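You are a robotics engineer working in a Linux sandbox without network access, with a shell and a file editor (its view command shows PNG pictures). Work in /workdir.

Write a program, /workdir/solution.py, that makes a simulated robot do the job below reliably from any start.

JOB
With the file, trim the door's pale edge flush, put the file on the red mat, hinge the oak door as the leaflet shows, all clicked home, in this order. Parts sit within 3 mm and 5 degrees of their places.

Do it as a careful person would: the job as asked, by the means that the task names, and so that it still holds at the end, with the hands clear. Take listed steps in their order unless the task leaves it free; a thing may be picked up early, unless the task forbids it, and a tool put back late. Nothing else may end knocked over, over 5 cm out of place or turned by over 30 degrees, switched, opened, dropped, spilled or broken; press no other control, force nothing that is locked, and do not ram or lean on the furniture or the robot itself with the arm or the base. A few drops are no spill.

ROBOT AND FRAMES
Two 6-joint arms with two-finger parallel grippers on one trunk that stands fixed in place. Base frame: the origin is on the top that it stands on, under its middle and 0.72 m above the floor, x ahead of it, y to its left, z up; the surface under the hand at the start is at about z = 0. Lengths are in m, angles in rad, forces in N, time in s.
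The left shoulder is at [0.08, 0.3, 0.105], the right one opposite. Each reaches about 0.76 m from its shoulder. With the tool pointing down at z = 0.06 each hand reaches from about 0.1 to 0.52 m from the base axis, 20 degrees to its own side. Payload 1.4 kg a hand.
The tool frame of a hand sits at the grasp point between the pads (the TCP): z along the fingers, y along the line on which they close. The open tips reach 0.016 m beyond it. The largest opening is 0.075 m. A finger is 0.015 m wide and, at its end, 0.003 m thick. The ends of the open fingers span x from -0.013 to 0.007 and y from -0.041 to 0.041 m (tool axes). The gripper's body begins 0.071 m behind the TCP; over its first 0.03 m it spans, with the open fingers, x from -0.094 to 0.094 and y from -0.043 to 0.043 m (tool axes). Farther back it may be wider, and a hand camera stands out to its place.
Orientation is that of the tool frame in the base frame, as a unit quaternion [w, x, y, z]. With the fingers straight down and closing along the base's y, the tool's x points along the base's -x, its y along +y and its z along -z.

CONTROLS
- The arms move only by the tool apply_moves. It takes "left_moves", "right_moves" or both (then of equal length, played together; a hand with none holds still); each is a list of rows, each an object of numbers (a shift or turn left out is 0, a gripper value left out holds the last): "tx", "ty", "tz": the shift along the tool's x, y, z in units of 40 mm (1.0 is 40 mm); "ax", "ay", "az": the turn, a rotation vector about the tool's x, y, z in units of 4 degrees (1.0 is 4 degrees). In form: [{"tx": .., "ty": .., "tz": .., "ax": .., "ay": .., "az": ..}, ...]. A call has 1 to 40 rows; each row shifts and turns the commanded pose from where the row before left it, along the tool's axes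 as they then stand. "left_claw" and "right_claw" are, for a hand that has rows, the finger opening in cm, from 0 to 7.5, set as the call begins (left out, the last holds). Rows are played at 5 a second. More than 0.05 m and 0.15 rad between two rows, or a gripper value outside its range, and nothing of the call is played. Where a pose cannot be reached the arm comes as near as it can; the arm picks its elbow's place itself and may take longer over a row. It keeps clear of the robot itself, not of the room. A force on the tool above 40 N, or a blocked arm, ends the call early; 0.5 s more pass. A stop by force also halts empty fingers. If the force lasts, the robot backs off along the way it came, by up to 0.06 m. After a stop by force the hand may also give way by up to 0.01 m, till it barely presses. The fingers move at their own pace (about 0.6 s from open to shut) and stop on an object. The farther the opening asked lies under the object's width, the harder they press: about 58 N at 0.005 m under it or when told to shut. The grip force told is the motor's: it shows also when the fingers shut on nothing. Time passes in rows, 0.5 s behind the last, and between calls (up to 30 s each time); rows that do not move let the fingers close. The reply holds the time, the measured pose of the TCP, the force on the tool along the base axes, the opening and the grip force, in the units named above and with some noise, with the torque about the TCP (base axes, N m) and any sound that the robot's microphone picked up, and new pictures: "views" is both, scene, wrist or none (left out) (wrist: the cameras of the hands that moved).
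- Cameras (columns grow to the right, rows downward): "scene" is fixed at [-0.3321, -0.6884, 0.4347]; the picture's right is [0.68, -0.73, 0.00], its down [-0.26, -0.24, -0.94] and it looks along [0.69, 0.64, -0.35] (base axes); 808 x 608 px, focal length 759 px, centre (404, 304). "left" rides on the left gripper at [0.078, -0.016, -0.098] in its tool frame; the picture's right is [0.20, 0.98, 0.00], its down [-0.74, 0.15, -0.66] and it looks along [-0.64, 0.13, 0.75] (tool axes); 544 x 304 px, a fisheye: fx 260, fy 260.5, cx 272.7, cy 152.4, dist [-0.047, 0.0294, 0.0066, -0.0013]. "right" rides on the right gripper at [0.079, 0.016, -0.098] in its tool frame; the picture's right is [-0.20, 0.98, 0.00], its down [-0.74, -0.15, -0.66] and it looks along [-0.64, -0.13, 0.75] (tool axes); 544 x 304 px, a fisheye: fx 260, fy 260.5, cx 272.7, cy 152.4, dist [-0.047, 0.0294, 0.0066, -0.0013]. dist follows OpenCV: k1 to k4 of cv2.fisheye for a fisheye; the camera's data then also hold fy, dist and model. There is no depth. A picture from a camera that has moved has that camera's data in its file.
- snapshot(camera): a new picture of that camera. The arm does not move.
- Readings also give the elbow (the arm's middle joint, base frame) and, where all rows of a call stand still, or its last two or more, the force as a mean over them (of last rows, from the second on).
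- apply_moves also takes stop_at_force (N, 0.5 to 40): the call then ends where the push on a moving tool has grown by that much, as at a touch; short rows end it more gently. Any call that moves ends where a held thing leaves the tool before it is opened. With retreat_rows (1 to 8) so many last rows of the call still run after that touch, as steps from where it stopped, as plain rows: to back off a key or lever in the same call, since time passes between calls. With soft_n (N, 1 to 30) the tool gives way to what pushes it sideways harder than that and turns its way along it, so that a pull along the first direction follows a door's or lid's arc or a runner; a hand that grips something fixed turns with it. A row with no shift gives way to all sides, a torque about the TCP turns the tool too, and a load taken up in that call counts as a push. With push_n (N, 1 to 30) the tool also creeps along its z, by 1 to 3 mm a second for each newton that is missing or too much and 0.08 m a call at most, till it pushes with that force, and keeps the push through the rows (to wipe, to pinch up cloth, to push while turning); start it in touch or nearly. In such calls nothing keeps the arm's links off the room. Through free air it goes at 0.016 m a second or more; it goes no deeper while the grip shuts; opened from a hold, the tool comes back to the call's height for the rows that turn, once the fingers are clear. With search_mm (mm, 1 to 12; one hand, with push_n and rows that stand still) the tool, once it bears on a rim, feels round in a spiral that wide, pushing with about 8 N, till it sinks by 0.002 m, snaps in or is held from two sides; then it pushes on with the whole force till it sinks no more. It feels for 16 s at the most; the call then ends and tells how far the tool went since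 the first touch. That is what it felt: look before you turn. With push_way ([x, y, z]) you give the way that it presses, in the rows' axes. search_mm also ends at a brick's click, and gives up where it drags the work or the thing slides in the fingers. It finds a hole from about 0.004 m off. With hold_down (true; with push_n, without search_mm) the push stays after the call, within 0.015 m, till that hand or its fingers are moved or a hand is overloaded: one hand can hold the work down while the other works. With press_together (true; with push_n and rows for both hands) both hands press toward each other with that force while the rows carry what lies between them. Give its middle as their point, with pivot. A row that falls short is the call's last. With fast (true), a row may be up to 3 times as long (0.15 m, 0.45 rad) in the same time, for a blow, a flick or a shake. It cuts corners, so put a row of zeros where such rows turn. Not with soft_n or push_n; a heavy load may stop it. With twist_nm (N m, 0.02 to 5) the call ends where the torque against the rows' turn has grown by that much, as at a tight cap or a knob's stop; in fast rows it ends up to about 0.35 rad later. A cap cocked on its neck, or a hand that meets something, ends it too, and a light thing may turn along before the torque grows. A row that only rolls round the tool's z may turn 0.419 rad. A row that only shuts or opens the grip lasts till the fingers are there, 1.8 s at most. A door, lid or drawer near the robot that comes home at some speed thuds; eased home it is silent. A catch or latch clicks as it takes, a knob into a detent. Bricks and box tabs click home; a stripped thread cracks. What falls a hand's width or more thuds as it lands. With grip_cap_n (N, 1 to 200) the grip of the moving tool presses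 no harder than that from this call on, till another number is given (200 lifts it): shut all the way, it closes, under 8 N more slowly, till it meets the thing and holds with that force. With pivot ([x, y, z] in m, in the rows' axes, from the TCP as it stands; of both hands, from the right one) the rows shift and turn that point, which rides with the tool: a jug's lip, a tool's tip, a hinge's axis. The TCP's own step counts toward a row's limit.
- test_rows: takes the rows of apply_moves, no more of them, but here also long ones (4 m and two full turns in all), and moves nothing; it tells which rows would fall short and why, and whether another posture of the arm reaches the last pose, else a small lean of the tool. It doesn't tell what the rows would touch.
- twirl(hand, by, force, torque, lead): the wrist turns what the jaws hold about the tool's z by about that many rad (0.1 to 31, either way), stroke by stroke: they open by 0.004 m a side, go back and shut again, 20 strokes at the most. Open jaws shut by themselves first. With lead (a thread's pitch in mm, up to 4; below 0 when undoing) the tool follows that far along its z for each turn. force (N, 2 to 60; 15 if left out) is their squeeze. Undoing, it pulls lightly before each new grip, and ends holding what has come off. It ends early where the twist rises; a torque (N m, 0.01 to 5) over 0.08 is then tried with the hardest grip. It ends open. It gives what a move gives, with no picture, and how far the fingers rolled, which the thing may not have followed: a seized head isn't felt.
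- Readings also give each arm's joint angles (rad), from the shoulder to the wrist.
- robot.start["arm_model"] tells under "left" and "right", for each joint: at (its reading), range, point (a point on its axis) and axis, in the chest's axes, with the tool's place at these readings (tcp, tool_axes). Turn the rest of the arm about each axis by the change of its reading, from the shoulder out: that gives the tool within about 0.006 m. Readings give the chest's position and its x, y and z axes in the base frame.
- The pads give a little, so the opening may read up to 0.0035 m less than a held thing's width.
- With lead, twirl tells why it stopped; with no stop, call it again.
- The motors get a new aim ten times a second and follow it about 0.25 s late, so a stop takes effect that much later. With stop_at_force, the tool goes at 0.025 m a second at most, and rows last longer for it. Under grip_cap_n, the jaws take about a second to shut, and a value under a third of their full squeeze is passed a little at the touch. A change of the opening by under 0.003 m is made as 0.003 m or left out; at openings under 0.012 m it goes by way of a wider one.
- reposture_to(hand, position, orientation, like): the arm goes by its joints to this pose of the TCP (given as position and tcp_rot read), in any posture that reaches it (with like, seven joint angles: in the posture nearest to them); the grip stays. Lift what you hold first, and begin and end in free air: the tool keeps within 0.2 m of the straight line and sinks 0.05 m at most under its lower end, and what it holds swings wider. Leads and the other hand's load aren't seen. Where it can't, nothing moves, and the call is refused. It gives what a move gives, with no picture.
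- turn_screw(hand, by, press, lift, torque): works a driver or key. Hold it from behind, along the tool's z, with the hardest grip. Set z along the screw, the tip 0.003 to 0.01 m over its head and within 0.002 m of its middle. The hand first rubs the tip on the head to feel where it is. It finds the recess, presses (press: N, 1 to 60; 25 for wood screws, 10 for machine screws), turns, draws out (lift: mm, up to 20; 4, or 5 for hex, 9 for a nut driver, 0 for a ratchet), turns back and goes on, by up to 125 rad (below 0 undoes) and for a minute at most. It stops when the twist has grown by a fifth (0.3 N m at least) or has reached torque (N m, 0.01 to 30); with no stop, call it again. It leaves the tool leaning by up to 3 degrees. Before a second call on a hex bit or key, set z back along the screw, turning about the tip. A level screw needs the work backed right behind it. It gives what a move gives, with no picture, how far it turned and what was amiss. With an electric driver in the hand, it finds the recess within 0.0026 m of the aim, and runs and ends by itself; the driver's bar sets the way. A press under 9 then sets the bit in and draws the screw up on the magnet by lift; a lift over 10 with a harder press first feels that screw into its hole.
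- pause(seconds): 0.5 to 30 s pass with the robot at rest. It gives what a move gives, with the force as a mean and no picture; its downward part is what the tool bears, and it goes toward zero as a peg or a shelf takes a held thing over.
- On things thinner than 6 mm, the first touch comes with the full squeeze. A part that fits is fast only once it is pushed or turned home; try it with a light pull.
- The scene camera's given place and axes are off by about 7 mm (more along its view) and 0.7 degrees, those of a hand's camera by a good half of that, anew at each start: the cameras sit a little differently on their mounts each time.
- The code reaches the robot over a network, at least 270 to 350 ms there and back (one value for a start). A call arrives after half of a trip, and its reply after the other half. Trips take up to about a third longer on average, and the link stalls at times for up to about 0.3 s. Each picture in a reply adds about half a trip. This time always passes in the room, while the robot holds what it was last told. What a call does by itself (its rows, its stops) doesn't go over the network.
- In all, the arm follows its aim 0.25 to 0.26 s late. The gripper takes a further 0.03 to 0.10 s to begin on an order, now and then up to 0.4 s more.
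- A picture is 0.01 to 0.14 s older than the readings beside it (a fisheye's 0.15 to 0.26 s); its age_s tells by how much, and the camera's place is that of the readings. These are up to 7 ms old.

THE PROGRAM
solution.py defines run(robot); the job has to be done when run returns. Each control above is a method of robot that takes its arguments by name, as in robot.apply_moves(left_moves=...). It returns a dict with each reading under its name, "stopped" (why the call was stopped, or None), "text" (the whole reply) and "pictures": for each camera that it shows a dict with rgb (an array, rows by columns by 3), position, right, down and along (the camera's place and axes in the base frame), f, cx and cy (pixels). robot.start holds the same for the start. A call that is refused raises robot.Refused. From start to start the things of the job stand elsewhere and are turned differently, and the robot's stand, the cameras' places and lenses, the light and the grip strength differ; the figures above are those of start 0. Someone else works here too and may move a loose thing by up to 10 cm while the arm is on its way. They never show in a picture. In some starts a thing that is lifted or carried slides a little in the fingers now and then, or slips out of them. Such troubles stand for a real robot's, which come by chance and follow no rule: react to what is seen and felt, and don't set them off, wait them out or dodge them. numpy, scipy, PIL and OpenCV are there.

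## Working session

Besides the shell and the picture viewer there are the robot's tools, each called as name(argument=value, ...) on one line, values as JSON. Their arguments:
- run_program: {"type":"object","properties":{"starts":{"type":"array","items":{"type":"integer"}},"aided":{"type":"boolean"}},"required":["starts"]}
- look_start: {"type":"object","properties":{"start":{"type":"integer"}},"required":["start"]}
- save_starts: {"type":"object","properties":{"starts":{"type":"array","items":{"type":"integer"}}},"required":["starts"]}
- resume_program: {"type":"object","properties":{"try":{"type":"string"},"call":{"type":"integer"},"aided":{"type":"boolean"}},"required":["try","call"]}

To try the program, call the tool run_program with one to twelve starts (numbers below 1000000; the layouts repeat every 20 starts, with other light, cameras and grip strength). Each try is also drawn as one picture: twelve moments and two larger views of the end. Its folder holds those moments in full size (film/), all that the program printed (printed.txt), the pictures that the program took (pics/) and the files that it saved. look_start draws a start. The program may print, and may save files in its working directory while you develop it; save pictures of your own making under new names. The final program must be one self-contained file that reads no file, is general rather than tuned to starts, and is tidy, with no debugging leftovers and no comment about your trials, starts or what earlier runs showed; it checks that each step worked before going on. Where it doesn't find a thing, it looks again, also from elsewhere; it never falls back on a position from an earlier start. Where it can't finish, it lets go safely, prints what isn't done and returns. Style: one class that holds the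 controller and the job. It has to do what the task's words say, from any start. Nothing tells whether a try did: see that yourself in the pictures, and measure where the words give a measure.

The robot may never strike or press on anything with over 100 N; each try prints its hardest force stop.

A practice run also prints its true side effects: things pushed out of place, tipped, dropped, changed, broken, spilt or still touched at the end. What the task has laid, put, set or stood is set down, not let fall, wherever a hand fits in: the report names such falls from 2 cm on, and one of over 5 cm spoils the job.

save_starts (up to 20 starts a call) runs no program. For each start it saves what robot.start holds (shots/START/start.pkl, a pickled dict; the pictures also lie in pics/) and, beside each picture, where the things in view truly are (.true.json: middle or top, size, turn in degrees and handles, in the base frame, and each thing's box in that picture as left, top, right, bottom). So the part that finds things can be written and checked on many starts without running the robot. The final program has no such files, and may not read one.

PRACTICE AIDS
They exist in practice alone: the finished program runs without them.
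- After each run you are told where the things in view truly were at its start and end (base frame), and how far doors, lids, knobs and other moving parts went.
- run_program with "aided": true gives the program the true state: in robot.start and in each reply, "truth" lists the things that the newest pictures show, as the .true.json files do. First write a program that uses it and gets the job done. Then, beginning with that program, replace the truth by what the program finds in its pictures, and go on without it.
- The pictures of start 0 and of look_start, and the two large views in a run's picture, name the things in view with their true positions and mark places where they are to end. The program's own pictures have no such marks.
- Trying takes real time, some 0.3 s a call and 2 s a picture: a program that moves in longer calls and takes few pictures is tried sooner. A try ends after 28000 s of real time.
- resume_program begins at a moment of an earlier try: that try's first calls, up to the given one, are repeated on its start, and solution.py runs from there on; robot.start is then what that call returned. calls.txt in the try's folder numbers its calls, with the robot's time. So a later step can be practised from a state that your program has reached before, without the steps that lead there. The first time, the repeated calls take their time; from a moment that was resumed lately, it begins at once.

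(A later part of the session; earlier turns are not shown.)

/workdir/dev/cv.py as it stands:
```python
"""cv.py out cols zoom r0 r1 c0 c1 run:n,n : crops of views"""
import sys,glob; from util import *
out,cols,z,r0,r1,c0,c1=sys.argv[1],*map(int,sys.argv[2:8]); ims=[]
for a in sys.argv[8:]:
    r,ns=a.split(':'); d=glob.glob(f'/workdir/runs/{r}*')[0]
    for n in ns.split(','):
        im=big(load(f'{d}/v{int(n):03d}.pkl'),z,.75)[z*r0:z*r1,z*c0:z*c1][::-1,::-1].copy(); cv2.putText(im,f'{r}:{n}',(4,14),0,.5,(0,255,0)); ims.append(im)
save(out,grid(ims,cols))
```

run_program(starts=[26,46,66], aided=true)

```text
start 26: the program ran to its end; ended at 351 s after 107 calls; force stops 0; side effects: none; picture: runs/015_start26/film.png
truly, at the start (base frame, m): file middle [0.369, -0.275, 0.028], turned 30.0 degrees; small oak door middle [0.319, 0.03, 0.041], turned -90.0 degrees; red mat top [0.369, -0.275, 0.021], turned -90.0 degrees; cup hinge middle [0.275, 0.265, 0.023], turned -90.0 degrees; cup hinge middle [0.275, 0.365, 0.023], turned -90.0 degrees; expanding pin middle [0.369, 0.24, 0.017], turned -90.0 degrees; expanding pin middle [0.369, 0.285, 0.017], turned -90.0 degrees; arm cover middle [0.444, 0.265, 0.019], turned -90.0 degrees; expanding pin middle [0.369, 0.33, 0.017], turned -90.0 degrees; expanding pin middle [0.369, 0.375, 0.017], turned -90.0 degrees; arm cover middle [0.444, 0.315, 0.019], turned -90.0 degrees; press leaflet middle [0.644, 0.255, 0.133], turned -90.0 degrees; hinge leaflet middle [0.644, -0.195, 0.133], turned -90.0 degrees; door job board middle [0.369, 0.03, 0.021], turned -90.0 degrees
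truly, at the end (base frame, m): file middle [0.369, -0.275, 0.028], turned 30.0 degrees; small oak door middle [0.319, 0.029, 0.041], turned -90.0 degrees; red mat top [0.369, -0.275, 0.021], turned -90.0 degrees; cup hinge middle [0.273, 0.265, 0.029], turned -90.0 degrees; cup hinge middle [0.275, 0.365, 0.023], turned -90.0 degrees; expanding pin middle [0.387, 0.138, 0.049], turned -89.0 degrees; expanding pin middle [0.369, 0.285, 0.017], turned -90.0 degrees; arm cover middle [0.441, 0.11, 0.025], turned -90.0 degrees; expanding pin middle [0.369, 0.33, 0.017], turned -90.0 degrees; expanding pin middle [0.369, 0.375, 0.017], turned -90.0 degrees; arm cover middle [0.444, 0.315, 0.019], turned -90.0 degrees; door job board middle [0.369, 0.03, 0.021], turned -90.0 degrees; press leaflet middle [0.644, 0.255, 0.133], turned -90.0 degrees; hinge leaflet middle [0.644, -0.195, 0.133], turned -90.0 degrees; white spirit bottle middle [0.81, 0.01, 0.122], turned 70.0 degrees; lid middle [0.81, 0.01, 0.236], turned 70.0 degrees
F [-0.37, 0.26, 4.52] w 0.0112 51.0  the left tool went since the first touch: [0.0004, -0.0004, 0.0]
62 over ([18, 109, 63], -89.0, 1) ('miss', [0.1, 0.3, 10.6, 0.3, 0.4, -0.1]) F [0.29, 0.07, -0.63] w 0.0112 51.1 
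63   search 18s v28 ([18, 108, 58], -90.0, 0) ('miss', [-0.4, 0.4, 5.4, -0.6, -0.1, -0.3]) F [0.0, 0.51, 4.27] w 0.0112 51.0  the left tool went since the first touch: [-0.0001, 0.0003, -0.0034]
64 push 8 {} ('miss', [-0.3, 0.3, 5.2, -0.6, -0.1, -0.3]) F [-0.38, 0.49, 7.91] w 0.0112 51.2 
   v 29 ([18, 108, 58], -90.0, 0)
65 push 14 {} ('miss', [-0.3, 0.1, 3.3, -0.7, -0.3, -0.3]) F [0.87, 0.3, 12.81] w 0.0112 51.4 
   v 30 ([18, 108, 56], -90.0, 0)
66 push 20 {} ('miss', [-0.9, 0.0, -3.8, -1.2, -1.0, -0.1]) F [0.19, 0.87, 16.07] w 0.0112 51.2  heard: snap
   v 31 ([18, 108, 49], -89.0, 1)
67 push 28 {} ('miss', [-1.1, 0.6, -4.2, -1.8, -1.6, 0.0]) F [-0.18, 1.71, 24.42] w 0.0113 51.4 
   v 32 ([18, 108, 49], -89.0, 2)
   end v 33 ([18, 108, 49], -89.0, 1)
checkpoint pin call 71
view 34 pre 0.98 [ 0.5 -0.6 -0.1]
79 cover shut ('miss', [0.5, 0.2, -0.5, 0.3, -0.0, -0.1]) F [1.32, -0.28, 1.41] w 0.016 51.2 
85 over ([66, 88, 82], -90.0, 1) ('miss', [-1.4, 3.2, 8.6, 0.5, 0.2, 0.4]) F [-1.43, 0.72, -0.59] w 0.016 50.4 
86   search 19s v38 ([67, 88, 51], -90.0, 1) ('miss', [-0.7, 3.6, -22.8, -0.4, 0.9, 0.2]) F [0.19, -0.04, 4.18] w 0.016 50.9  the left tool went since the first touch: [0.0, 0.0007, -0.0002]
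92 over ([67, 84, 80], -90.0, 1) ('miss', [-0.4, -0.7, 6.6, 0.2, 0.0, -0.0]) F [0.25, -0.08, 0.45] w 0.016 50.9 
93   search 19s v40 ([66, 85, 51], -91.0, 1) ('miss', [-0.6, 0.1, -23.0, 0.0, 1.4, -0.6]) F [0.21, -0.05, 4.04] w 0.016 51.6  the left tool went since the first touch: [0.0007, 0.0003, -0.0004]
99 over ([66, 83, 75], -90.0, 1) ('miss', [-1.3, -1.5, 1.9, 0.6, 0.7, 0.2]) F [1.43, -0.61, 0.41] w 0.016 50.9 
100   search 20s v42 ([68, 83, 51], -90.0, 0) ('miss', [0.3, -2.0, -22.8, -0.1, 0.5, 0.7]) F [0.21, -0.02, 4.06] w 0.016 50.9  the left tool went since the first touch: [0.0007, -0.0001, -0.0003]
101 push 8 {} ('miss', [0.4, -2.2, -23.0, -0.1, 0.4, 0.7]) F [0.57, 0.1, 7.9] w 0.016 51.3 
   v 43 ([68, 83, 51], -90.0, 0)
102 push 14 {} ('miss', [-0.1, -2.3, -23.2, -0.4, -0.0, 0.5]) F [2.24, -0.14, 12.63] w 0.016 51.7 
   v 44 ([68, 82, 51], -90.0, 0)
103 push 20 {} ('miss', [0.9, -2.9, -36.3, -0.7, -0.5, 0.6]) F [1.7, 0.26, 15.04] w 0.016 51.1 
   v 45 ([67, 82, 43], -90.0, 26)
   end v 46 ([72, 80, 25], -90.0, 0)
checkpoint cover call 107

start 46: the program ran to its end; ended at 344 s after 114 calls; force stops 0; side effects: hd cover0 is still touched; picture: runs/015_start46/film.png
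truly, at the start (base frame, m): file middle [0.369, -0.275, 0.028], turned 30.0 degrees; small oak door middle [0.319, 0.03, 0.041], turned -90.0 degrees; red mat top [0.369, -0.275, 0.021], turned -90.0 degrees; cup hinge middle [0.275, 0.265, 0.023], turned -90.0 degrees; cup hinge middle [0.275, 0.365, 0.023], turned -90.0 degrees; expanding pin middle [0.369, 0.24, 0.017], turned -90.0 degrees; expanding pin middle [0.369, 0.285, 0.017], turned -90.0 degrees; arm cover middle [0.444, 0.265, 0.019], turned -90.0 degrees; expanding pin middle [0.369, 0.33, 0.017], turned -90.0 degrees; expanding pin middle [0.369, 0.375, 0.017], turned -90.0 degrees; arm cover middle [0.444, 0.315, 0.019], turned -90.0 degrees; press leaflet middle [0.644, 0.255, 0.133], turned -90.0 degrees; hinge leaflet middle [0.644, -0.195, 0.133], turned -90.0 degrees; door job board middle [0.369, 0.03, 0.021], turned -90.0 degrees
truly, at the end (base frame, m): file middle [0.369, -0.275, 0.028], turned 30.0 degrees; small oak door middle [0.319, 0.03, 0.041], turned -90.0 degrees; red mat top [0.369, -0.275, 0.021], turned -90.0 degrees; cup hinge middle [0.422, 0.115, 0.055], turned -90.0 degrees; cup hinge middle [0.275, 0.365, 0.023], turned -90.0 degrees; expanding pin middle [0.387, 0.139, 0.052], turned -90.0 degrees; expanding pin middle [0.369, 0.285, 0.017], turned -90.0 degrees; arm cover middle [0.44, 0.113, 0.079], turned -90.0 degrees; expanding pin middle [0.369, 0.33, 0.017], turned -90.0 degrees; expanding pin middle [0.369, 0.375, 0.017], turned -90.0 degrees; arm cover middle [0.444, 0.315, 0.019], turned -90.0 degrees; door job board middle [0.369, 0.03, 0.021], turned -90.0 degrees; press leaflet middle [0.644, 0.255, 0.133], turned -90.0 degrees; hinge leaflet middle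 [0.644, -0.195, 0.133], turned -90.0 degrees; white spirit bottle middle [0.81, 0.01, 0.122], turned 70.0 degrees; lid middle [0.81, 0.01, 0.236], turned 70.0 degrees
0.9]) F [0.12, -0.22, 0.34] w 0.0109 50.8 
64   search 18s v26 ([18, 109, 58], -91.0, 0) ('miss', [-1.1, -0.6, 5.5, 0.2, -0.9, -1.3]) F [-1.18, 0.73, 4.55] w 0.0109 51.6  the left tool went since the first touch: [-0.0002, 0.0, -0.0039]
70 over ([17, 109, 64], -90.0, 1) ('miss', [-0.8, -0.2, 11.8, -0.1, 0.7, 0.2]) F [1.1, -0.66, -4.72] w 0.0109 51.1 
71   search 18s v28 ([18, 109, 57], -89.0, 1) ('miss', [-1.2, -0.7, 5.3, 0.0, 0.2, 0.3]) F [-2.26, 0.87, 4.12] w 0.0109 50.9  the left tool went since the first touch: [0.0002, -0.0003, -0.0009]
72 push 8 {} ('miss', [-1.2, -0.9, 4.9, 0.2, 0.1, 0.2]) F [-3.25, 1.89, 7.83] w 0.0109 50.9 
   v 29 ([18, 109, 57], -89.0, 1)
73 push 14 {} ('miss', [-0.9, -0.7, 3.7, 0.0, -0.4, 0.4]) F [-4.77, 2.34, 12.65] w 0.0109 50.6 
   v 30 ([18, 109, 56], -89.0, 1)
74 push 20 {} ('miss', [-1.1, -1.3, -0.6, 0.0, -0.9, 0.2]) F [-6.77, 2.98, 17.57] w 0.0109 51.1  heard: snap
   v 31 ([18, 109, 52], -90.0, 0)
75 push 28 {} ('miss', [-1.6, -0.2, -4.5, 0.0, -1.7, -0.0]) F [-9.96, 4.16, 25.01] w 0.0109 50.6 
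   v 32 ([18, 109, 52], -90.0, 0)
   end v 33 ([18, 109, 52], -90.0, 1)
checkpoint pin call 79
view 34 pre 0.82 [ 0.4 -0.5  0.3]
86 cover shut ('miss', [0.6, -0.9, -0.5, 0.1, 0.2, -0.0]) F [-1.47, 0.32, 0.62] w 0.0158 51.1 
92 over ([69, 85, 80], -90.0, 2) ('miss', [-0.4, 0.5, 6.4, 0.1, 0.1, 0.0]) F [-1.06, 0.8, -0.49] w 0.0158 50.7 
93   search 18s v38 ([72, 84, 78], -90.0, 4) ('miss', [0.7, -1.1, 5.3, 0.4, -3.3, -0.2]) F [-0.47, 0.45, 4.48] w 0.0158 51.5  the left tool went since the first touch: [0.0, -0.0001, -0.0008]
99 over ([69, 83, 79], -91.0, 2) ('miss', [-0.2, -1.1, 5.3, -0.2, 0.7, -0.3]) F [-0.66, -0.04, -0.25] w 0.0158 50.9 
100   search 18s v40 ([70, 83, 79], -90.0, 3) ('miss', [-0.3, -2.2, 5.7, -0.5, -2.5, -0.0]) F [-0.43, 0.21, 4.52] w 0.0158 51.0  the left tool went since the first touch: [0.0001, -0.0002, -0.0001]
106 over ([70, 79, 79], -91.0, 2) ('miss', [0.6, -4.6, 5.8, -0.3, 0.4, -0.6]) F [0.13, 0.4, 0.27] w 0.0158 51.2 
107   search 18s v42 ([71, 79, 79], -90.0, 4) ('miss', [-0.5, -5.4, 5.7, -0.6, -3.7, 0.0]) F [-0.22, 0.04, 4.37] w 0.0158 51.3  the left tool went since the first touch: [0.0, -0.0002, 0.0]
113 over ([69, 83, 79], -90.0, 1) ('miss', [0.3, -0.9, 5.8, 0.1, 0.4, -0.1]) F [0.39, -0.28, 0.28] w 0.0158 50.5 
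114   search 18s v44 ([71, 83, 79], -90.0, 5) ('miss', [-0.6, -2.1, 5.8, -1.2, -4.3, -0.3]) F [0.02, -0.08, 4.38] w 0.0158 50.5  the left tool went since the first touch: [0.0, -0.0002, 0.0001]

start 66: the program ran to its end; ended at 353 s after 108 calls; force stops 0; side effects: none; picture: runs/015_start66/film.png
truly, at the start (base frame, m): file middle [0.369, -0.275, 0.028], turned 30.0 degrees; small oak door middle [0.319, 0.03, 0.041], turned -90.0 degrees; red mat top [0.369, -0.275, 0.021], turned -90.0 degrees; cup hinge middle [0.275, 0.265, 0.023], turned -90.0 degrees; cup hinge middle [0.275, 0.365, 0.023], turned -90.0 degrees; expanding pin middle [0.369, 0.24, 0.017], turned -90.0 degrees; expanding pin middle [0.369, 0.285, 0.017], turned -90.0 degrees; arm cover middle [0.444, 0.265, 0.019], turned -90.0 degrees; expanding pin middle [0.369, 0.33, 0.017], turned -90.0 degrees; expanding pin middle [0.369, 0.375, 0.017], turned -90.0 degrees; arm cover middle [0.444, 0.315, 0.019], turned -90.0 degrees; press leaflet middle [0.644, 0.255, 0.133], turned -90.0 degrees; hinge leaflet middle [0.644, -0.195, 0.133], turned -90.0 degrees; door job board middle [0.369, 0.03, 0.021], turned -90.0 degrees
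truly, at the end (base frame, m): file middle [0.369, -0.275, 0.028], turned 30.0 degrees; small oak door middle [0.32, 0.03, 0.045], turned -90.0 degrees; red mat top [0.369, -0.275, 0.021], turned -90.0 degrees; cup hinge middle [0.276, 0.265, 0.024], turned -90.0 degrees; cup hinge middle [0.275, 0.365, 0.023], turned -90.0 degrees; expanding pin middle [0.387, 0.139, 0.058], turned -94.0 degrees; expanding pin middle [0.369, 0.285, 0.017], turned -90.0 degrees; arm cover middle [0.448, 0.106, 0.025], turned -90.0 degrees; expanding pin middle [0.369, 0.33, 0.017], turned -90.0 degrees; expanding pin middle [0.369, 0.375, 0.017], turned -90.0 degrees; arm cover middle [0.444, 0.315, 0.019], turned -90.0 degrees; door job board middle [0.369, 0.03, 0.021], turned -90.0 degrees; press leaflet middle [0.644, 0.255, 0.133], turned -90.0 degrees; hinge leaflet middle [0.644, -0.195, 0.133], turned -90.0 degrees; white spirit bottle middle [0.81, 0.01, 0.122], turned 70.0 degrees; lid middle [0.81, 0.01, 0.236], turned 70.0 degrees
  search 18s v28 ([19, 109, 57], -95.0, 7) ('miss', [2.2, 3.8, 4.2, -5.9, 1.8, -1.6]) F [-3.02, 2.99, 3.95] w 0.0111 51.3  the left tool went since the first touch: [0.0016, 0.0028, -0.0004]
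70 push 8 {} ('miss', [2.4, 3.9, 3.9, -5.8, 1.9, -1.2]) F [-4.87, 1.6, 7.62] w 0.0111 50.5 
   v 29 ([19, 109, 57], -94.0, 7)
71 push 14 {} ('miss', [2.5, 3.7, 3.3, -5.9, 1.7, -1.3]) F [-4.67, 1.39, 12.68] w 0.0111 51.1 
   v 30 ([19, 109, 56], -94.0, 7)
72 push 20 {} ('miss', [1.6, 3.2, -3.0, -6.2, 1.3, -1.4]) F [-5.73, 2.26, 16.49] w 0.0111 50.8  heard: snap
   v 31 ([19, 108, 50], -95.0, 7)
73 push 28 {} ('miss', [1.8, 2.9, -4.2, -6.6, 1.0, -1.4]) F [-7.39, 3.54, 24.04] w 0.0111 50.8 
   v 32 ([19, 108, 50], -95.0, 7)
   end v 33 ([19, 108, 50], -94.0, 3)
checkpoint pin call 77
view 34 pre 1.0 [ 0.1  0.1 -0. ]
81 cover shut ('miss', [-0.5, 0.2, -0.4, -0.1, -0.3, -0.1]) F [-0.76, -0.2, 0.94] w 0.0159 50.5 
85 over ([67, 83, 82], -91.0, 0) ('miss', [-0.7, -1.2, 8.4, -0.1, 0.1, -0.2]) F [0.09, 0.0, 0.13] w 0.0159 50.8 
86   search 20s v38 ([68, 83, 51], -90.0, 1) ('miss', [-0.2, -1.5, -22.1, -0.1, -0.8, -0.1]) F [-0.24, 0.15, 4.27] w 0.0159 51.4  the left tool went since the first touch: [0.0004, -0.0002, 0.0002]
92 over ([69, 82, 81], -91.0, 0) ('miss', [0.7, -2.6, 7.6, 0.1, 0.1, -0.1]) F [0.44, -0.05, 0.48] w 0.0159 50.8 
93   search 20s v40 ([70, 82, 25], -91.0, 1) ('miss', [1.9, -1.8, -48.3, -0.4, -0.6, -0.2]) F [-0.09, 0.0, 3.9] w 0.0159 51.4 stopped in row 5 (left hand): it sank and bears again, or is held from two sides; the commanded pose the left tool went since the first touch: [0.0003, 0.0012, -0.0259]
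99 over ([73, 79, 85], -90.0, 1) ('miss', [4.1, -5.6, 12.7, -0.6, -1.1, -0.3]) F [0.71, -0.03, -0.18] w 0.0159 50.9 
100   search 4s v42 ([74, 79, 72], -90.0, 1) ('miss', [5.2, -7.1, -0.1, -0.7, -1.4, -0.2]) F [1.47, -0.7, 0.48] w 0.0159 51.0 stopped in row 5 (left hand): it sank and bears again, or is held from two sides; the commanded pose the left tool went since the first touch: [0.0006, -0.0004, -0.0127]
101 push 8 {} ('miss', [7.0, -8.6, -27.0, -1.1, -2.0, -0.2]) F [0.58, -0.31, 0.68] w 0.0159 51.3 
   v 43 ([77, 77, 46], -90.0, 2)
102 push 14 {} ('miss', [7.4, -9.7, -47.8, -1.4, -3.0, -0.2]) F [-0.08, 0.33, 6.38] w 0.0159 50.7 
   v 44 ([77, 77, 25], -90.0, 3)
103 push 20 {} ('miss', [9.0, -9.8, -49.7, -1.9, -4.0, -0.2]) F [-1.86, 1.42, 16.25] w 0.0159 51.0 
   v 45 ([78, 77, 25], -91.0, 3)
   end v 46 ([79, 76, 25], -90.0, 0)
checkpoint cover call 107
```

```bash
cd /workdir; for s in 26 46 66; do cut -c1-250 runs/015_start$s/printed.txt | sed "s/('miss', //; s/the left tool went since the first touch/went/" | head -21 | tail -20; echo; done; cd dev; python3 cv.py a.png 4 3 30 185 200 360 015_start26:9,10 015_start66:9,10 015_start46:33,37,38,40
```

```text
view 9 pre 0.91 [0.8 0.4 0.6]
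15 hinge shut [-0.2, -0.3, -0.2, 0.3, 0.1, 0.1]) F [-0.06, 0.29, 1.81] w 0.0155 50.9 
21 over ([-97, 235, 29], -90.0, 8) [1.3, 1.1, 13.7, 0.2, 0.0, 0.3]) F [0.24, 0.0, 0.81] w 0.0 38.9 
22   search 19s v13 ([-97, 235, 29], -90.0, 8) [2.6, 0.4, -8.5, 0.2, 0.2, 1.1]) F [0.0, 0.23, 4.33] w 0.0 38.9  went: [0.0001, -0.0002, 0.0]
23 push 6 {} [2.5, 0.4, -8.7, 0.2, 0.2, 0.9]) F [1.02, 0.29, 6.62] w 0.0 39.2 
   v 14 ([-97, 235, 29], -90.0, 8)
   end v 15 ([-97, 235, 29], -90.0, 8)
checkpoint hinge call 26
view 16 pre 0.97 [ 0.1 -0.5 -0.2]
29 pin shut [0.1, -0.5, -0.1, -0.3, -0.2, -0.0]) F [0.46, -0.07, 0.11] w 0.0112 51.1 
35 over ([19, 109, 63], -90.0, 0) [0.5, 0.6, 11.2, 0.2, 0.3, 0.1]) F [-0.03, -0.12, -0.29] w 0.0112 51.0 
36   search 18s v20 ([21, 108, 61], -90.0, 1) [2.2, -0.4, 8.8, -0.3, -0.4, -0.1]) F [-0.19, 0.31, 4.61] w 0.0112 50.2  went: [0.0001, -0.0005, 0.0]
42 over ([19, 107, 63], -90.0, 1) [0.4, -1.7, 10.7, 0.4, 0.0, -0.3]) F [0.77, -0.22, 0.15] w 0.0112 51.2 
43   search 18s v22 ([19, 106, 61], -90.0, 1) [0.7, -2.3, 8.9, -0.0, -0.5, -0.4]) F [-0.07, 0.26, 4.58] w 0.0112 50.9  went: [0.0, -0.0005, 0.0]
48 over ([18, 106, 65], -90.0, 1) [-0.8, -2.1, 13.2, 0.3, 0.2, -0.3]) F [-0.16, -0.29, 0.16] w 0.0112 51.3 
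49   search 18s v24 ([17, 106, 61], -89.0, 1) [-0.8, -2.0, 8.8, -0.3, 0.6, 0.8]) F [0.08, 0.22, 4.64] w 0.0112 51.3  went: [0.0002, -0.0003, 0.0]
55 over ([18, 108, 63], -90.0, 1) [0.1, -0.2, 11.1, 0.3, 0.1, -0.1]) F [0.47, -0.31, 0.01] w 0.0112 50.7 
56   search 18s v26 ([20, 107, 61], -89.0, 0) [1.9, -1.1, 8.8, -0.2, -0.3, 0.8]) F [-0.37, 0.26, 4.52] w 0.0112 51.0  went: [0.0004, -0.0004, 0.0]
62 over ([18, 109, 63], -89.0, 1) [0.1, 0.3, 10.6, 0.3, 0.4, -0.1]) F [0.29, 0.07, -0.63] w 0.0112 51.1 
63   search 18s v28 ([18, 108, 58], -90.0, 0) [-0.4, 0.4, 5.4, -0.6, -0.1, -0.3]) F [0.0, 0.51, 4.27] w 0.0112 51.0  went: [-0.0001, 0.0003, -0.0034]

view 9 pre 0.87 [0.1 0.1 0.3]
18 hinge shut [-0.2, 0.2, -0.9, 0.2, -0.0, -0.2]) F [-0.04, -0.16, -0.13] w 0.0155 50.9 
24 over ([54, 87, 67], -90.0, 0) [-0.1, 1.0, 11.3, 0.2, 0.1, 0.1]) F [-0.41, 0.25, -1.13] w 0.0155 51.1 
25   search 3s v13 ([54, 85, 56], -90.0, 0) [0.0, -0.8, -0.1, 0.2, 0.2, -0.1]) F [-0.48, 0.47, 1.6] w 0.0155 50.8 stopped in row 5 (left hand): it sank and bears again, or is held from two sides; the commanded pose the left tool went since t
26 push 6 {} [0.1, -1.1, -0.5, 0.1, 0.1, -0.1]) F [-0.68, 0.11, 4.8] w 0.0155 50.7 
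   v 14 ([54, 85, 55], -90.0, 0)
   end v 15 ([54, 85, 56], -90.0, 0)
checkpoint hinge call 29
view 16 pre 0.68 [ 0.6 -0.6 -0.2]
37 pin shut [-0.1, 0.2, -0.7, -0.1, 0.2, 0.2]) F [-0.45, 0.01, 0.09] w 0.0112 51.1 
43 over ([18, 110, 64], -90.0, 1) [-1.0, 0.8, 12.0, 0.2, -0.0, 0.1]) F [-0.63, 0.2, -0.15] w 0.0112 51.3 
44   search 18s v20 ([21, 109, 64], -89.0, 3) [1.2, -0.7, 11.6, -0.7, -3.0, 0.9]) F [-0.76, 0.17, 4.57] w 0.0109 51.2  went: [0.0003, -0.0003, -0.0003]
49 over ([17, 106, 65], -91.0, 1) [-2.3, -3.4, 13.2, 0.0, 0.3, -0.6]) F [-0.61, -0.12, 0.07] w 0.0109 50.8 
50   search 18s v22 ([22, 104, 64], -90.0, 3) [1.3, -5.7, 11.7, -1.4, -3.1, 0.4]) F [-0.71, 0.03, 4.44] w 0.0109 50.7  went: [0.0002, -0.0003, -0.0003]
56 over ([19, 107, 66], -90.0, 1) [-0.1, -2.1, 13.9, -0.0, 0.2, -0.1]) F [-0.81, 0.64, -0.36] w 0.0109 51.2 
57   search 18s v24 ([24, 105, 64], -90.0, 4) [3.4, -4.1, 11.5, -0.9, -3.7, 0.2]) F [-0.62, 0.14, 4.56] w 0.0109 51.5  went: [0.0001, -0.0003, -0.0004]
63 over ([18, 107, 68], -91.0, 1) [-0.8, -2.6, 15.6, -0.2, -0.0, -0.9]) F [0.12, -0.22, 0.34] w 0.0109 50.8 
64   search 18s v26 ([18, 109, 58], -91.0, 0) [-1.1, -0.6, 5.5, 0.2, -0.9, -1.3]) F [-1.18, 0.73, 4.55] w 0.0109 51.6  went: [-0.0002, 0.0, -0.0039]
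70 over ([17, 109, 64], -90.0, 1) [-0.8, -0.2, 11.8, -0.1, 0.7, 0.2]) F [1.1, -0.66, -4.72] w 0.0109 51.1 
71   search 18s v28 ([18, 109, 57], -89.0, 1) [-1.2, -0.7, 5.3, 0.0, 0.2, 0.3]) F [-2.26, 0.87, 4.12] w 0.0109 50.9  went: [0.0002, -0.0003, -0.0009]

view 9 pre 0.84 [ 0.2 -0.   0.5]
15 hinge shut [-0.2, -0.1, -0.9, 0.1, 0.1, 0.2]) F [-0.48, -0.06, 1.09] w 0.0154 51.1 
21 over ([-95, 235, 29], -90.0, 8) [-1.8, -0.4, 10.1, 0.4, 0.5, -0.1]) F [-0.5, 0.19, 0.02] w 0.0 39.5 
22   search 19s v13 ([-95, 235, 29], -90.0, 8) [0.5, -1.6, -9.2, 0.2, 0.5, -0.3]) F [-0.76, 0.22, 4.45] w 0.0 39.2  went: [0.0001, -0.0001, 0.0]
23 push 6 {} [0.6, -1.6, -9.3, 0.1, 0.4, -0.1]) F [0.38, 0.38, 6.66] w 0.0 38.9 
   v 14 ([-95, 235, 29], -90.0, 8)
   end v 15 ([-95, 235, 29], -90.0, 8)
checkpoint hinge call 26
view 16 pre 0.95 [-0.5 -1.1  0.6]
34 pin shut [-1.4, -1.0, -0.5, -0.1, 0.2, -0.1]) F [-0.78, 0.22, -0.03] w 0.0113 51.2 
40 over ([17, 109, 64], -92.0, 1) [-0.5, 0.2, 12.0, 0.2, 0.2, -0.0]) F [0.09, 0.0, 0.42] w 0.0111 51.1 
41   search 18s v20 ([18, 109, 58], -92.0, 1) [0.5, 0.1, 5.6, 1.5, -0.1, 0.1]) F [-0.54, 0.89, 4.57] w 0.0111 51.1  went: [0.0001, -0.0008, -0.0031]
47 over ([17, 108, 63], -92.0, 0) [-1.5, -1.6, 11.4, 0.2, 0.3, 0.1]) F [2.19, 1.13, -3.36] w 0.0111 51.8 
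48   search 18s v22 ([17, 108, 57], -93.0, 0) [0.7, 0.6, 5.0, 0.3, 0.2, -0.5]) F [-0.73, 2.73, 4.07] w 0.0111 50.9  went: [0.0002, -0.0002, -0.0009]
54 over ([17, 108, 64], -92.0, 0) [-1.1, -3.3, 11.8, 0.1, -0.2, -0.0]) F [1.91, 2.1, -3.32] w 0.0111 51.1 
55   search 18s v24 ([18, 108, 57], -92.0, 0) [0.6, 0.5, 4.6, 0.5, -0.4, 0.8]) F [-1.39, 3.7, 3.91] w 0.0111 50.8  went: [0.0001, -0.0003, -0.0005]
61 over ([18, 108, 62], -93.0, 1) [-1.0, -2.7, 10.4, 0.3, 0.1, -0.4]) F [-0.82, 3.06, -4.03] w 0.0111 51.2 
62   search 19s v26 ([18, 108, 57], -92.0, 1) [-0.1, -1.9, 5.6, 0.0, 0.4, 0.0]) F [-1.48, 4.75, 3.8] w 0.0111 50.6  went: [0.0003, 0.0, -0.0003]
68 over ([18, 108, 61], -93.0, 2) [-0.7, -2.1, 9.5, -0.2, 0.6, -0.1]) F [-0.65, 2.58, -4.03] w 0.0111 50.9 
69   search 18s v28 ([19, 109, 57], -95.0, 7) [2.2, 3.8, 4.2, -5.9, 1.8, -1.6]) F [-3.02, 2.99, 3.95] w 0.0111 51.3  went: [0.0016, 0.0028, -0.0004]
```

View /workdir/pics/a.png

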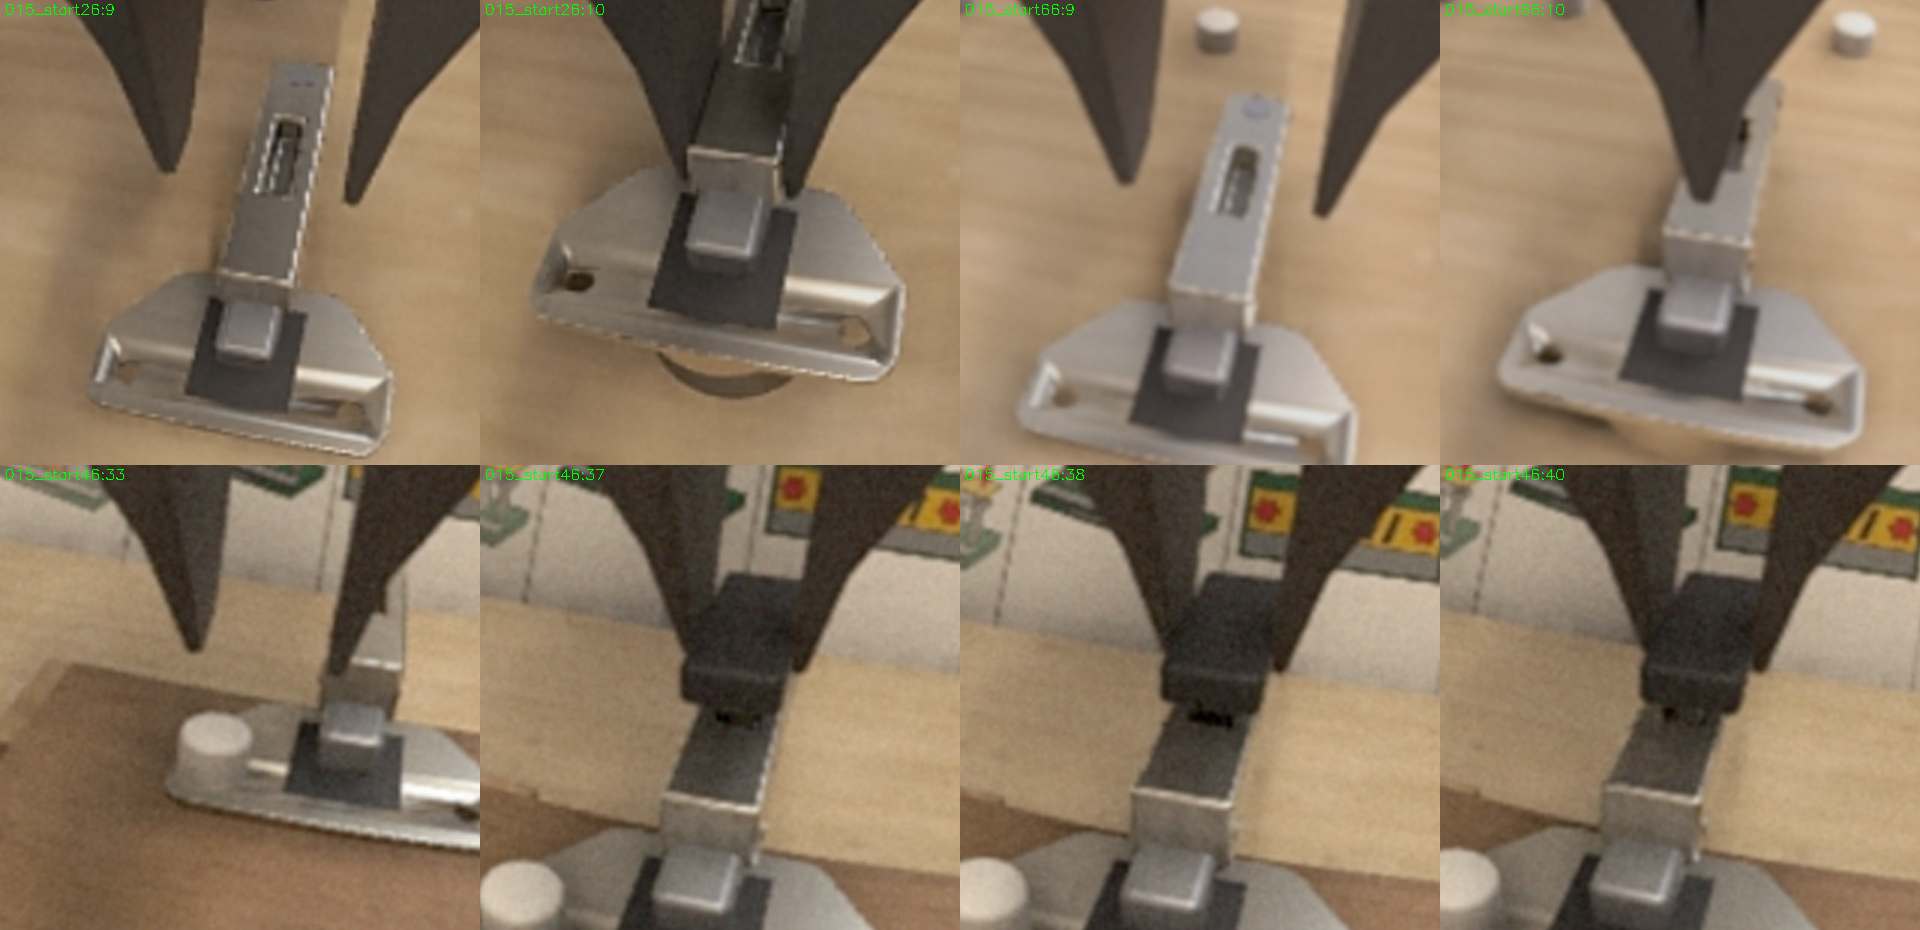

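```bash
cd /workdir; ls; ls dev; wc -l dev/*.py
```

```text
dev
pics
runs
shots
solution.py
start0
__pycache__
band.py
cam.py
ctl.py
cv.py
exp.py
fits.pkl
job.py
kin.py
mont.py
sv.py
t1.py
t2.py
t3.py
t4.py
t5.py
t6.py
t7.py
t8.py
t9.py
trk0.py
util.py
   15 dev/band.py
   50 dev/cam.py
   28 dev/ctl.py
    8 dev/cv.py
   51 dev/exp.py
  531 dev/job.py
   36 dev/kin.py
   16 dev/mont.py
    8 dev/sv.py
   30 dev/t1.py
   39 dev/t2.py
   12 dev/t3.py
   36 dev/t4.py
   15 dev/t5.py
   19 dev/t6.py
   19 dev/t7.py
    5 dev/t8.py
    9 dev/t9.py
   70 dev/trk0.py
   36 dev/util.py
 1033 total
```

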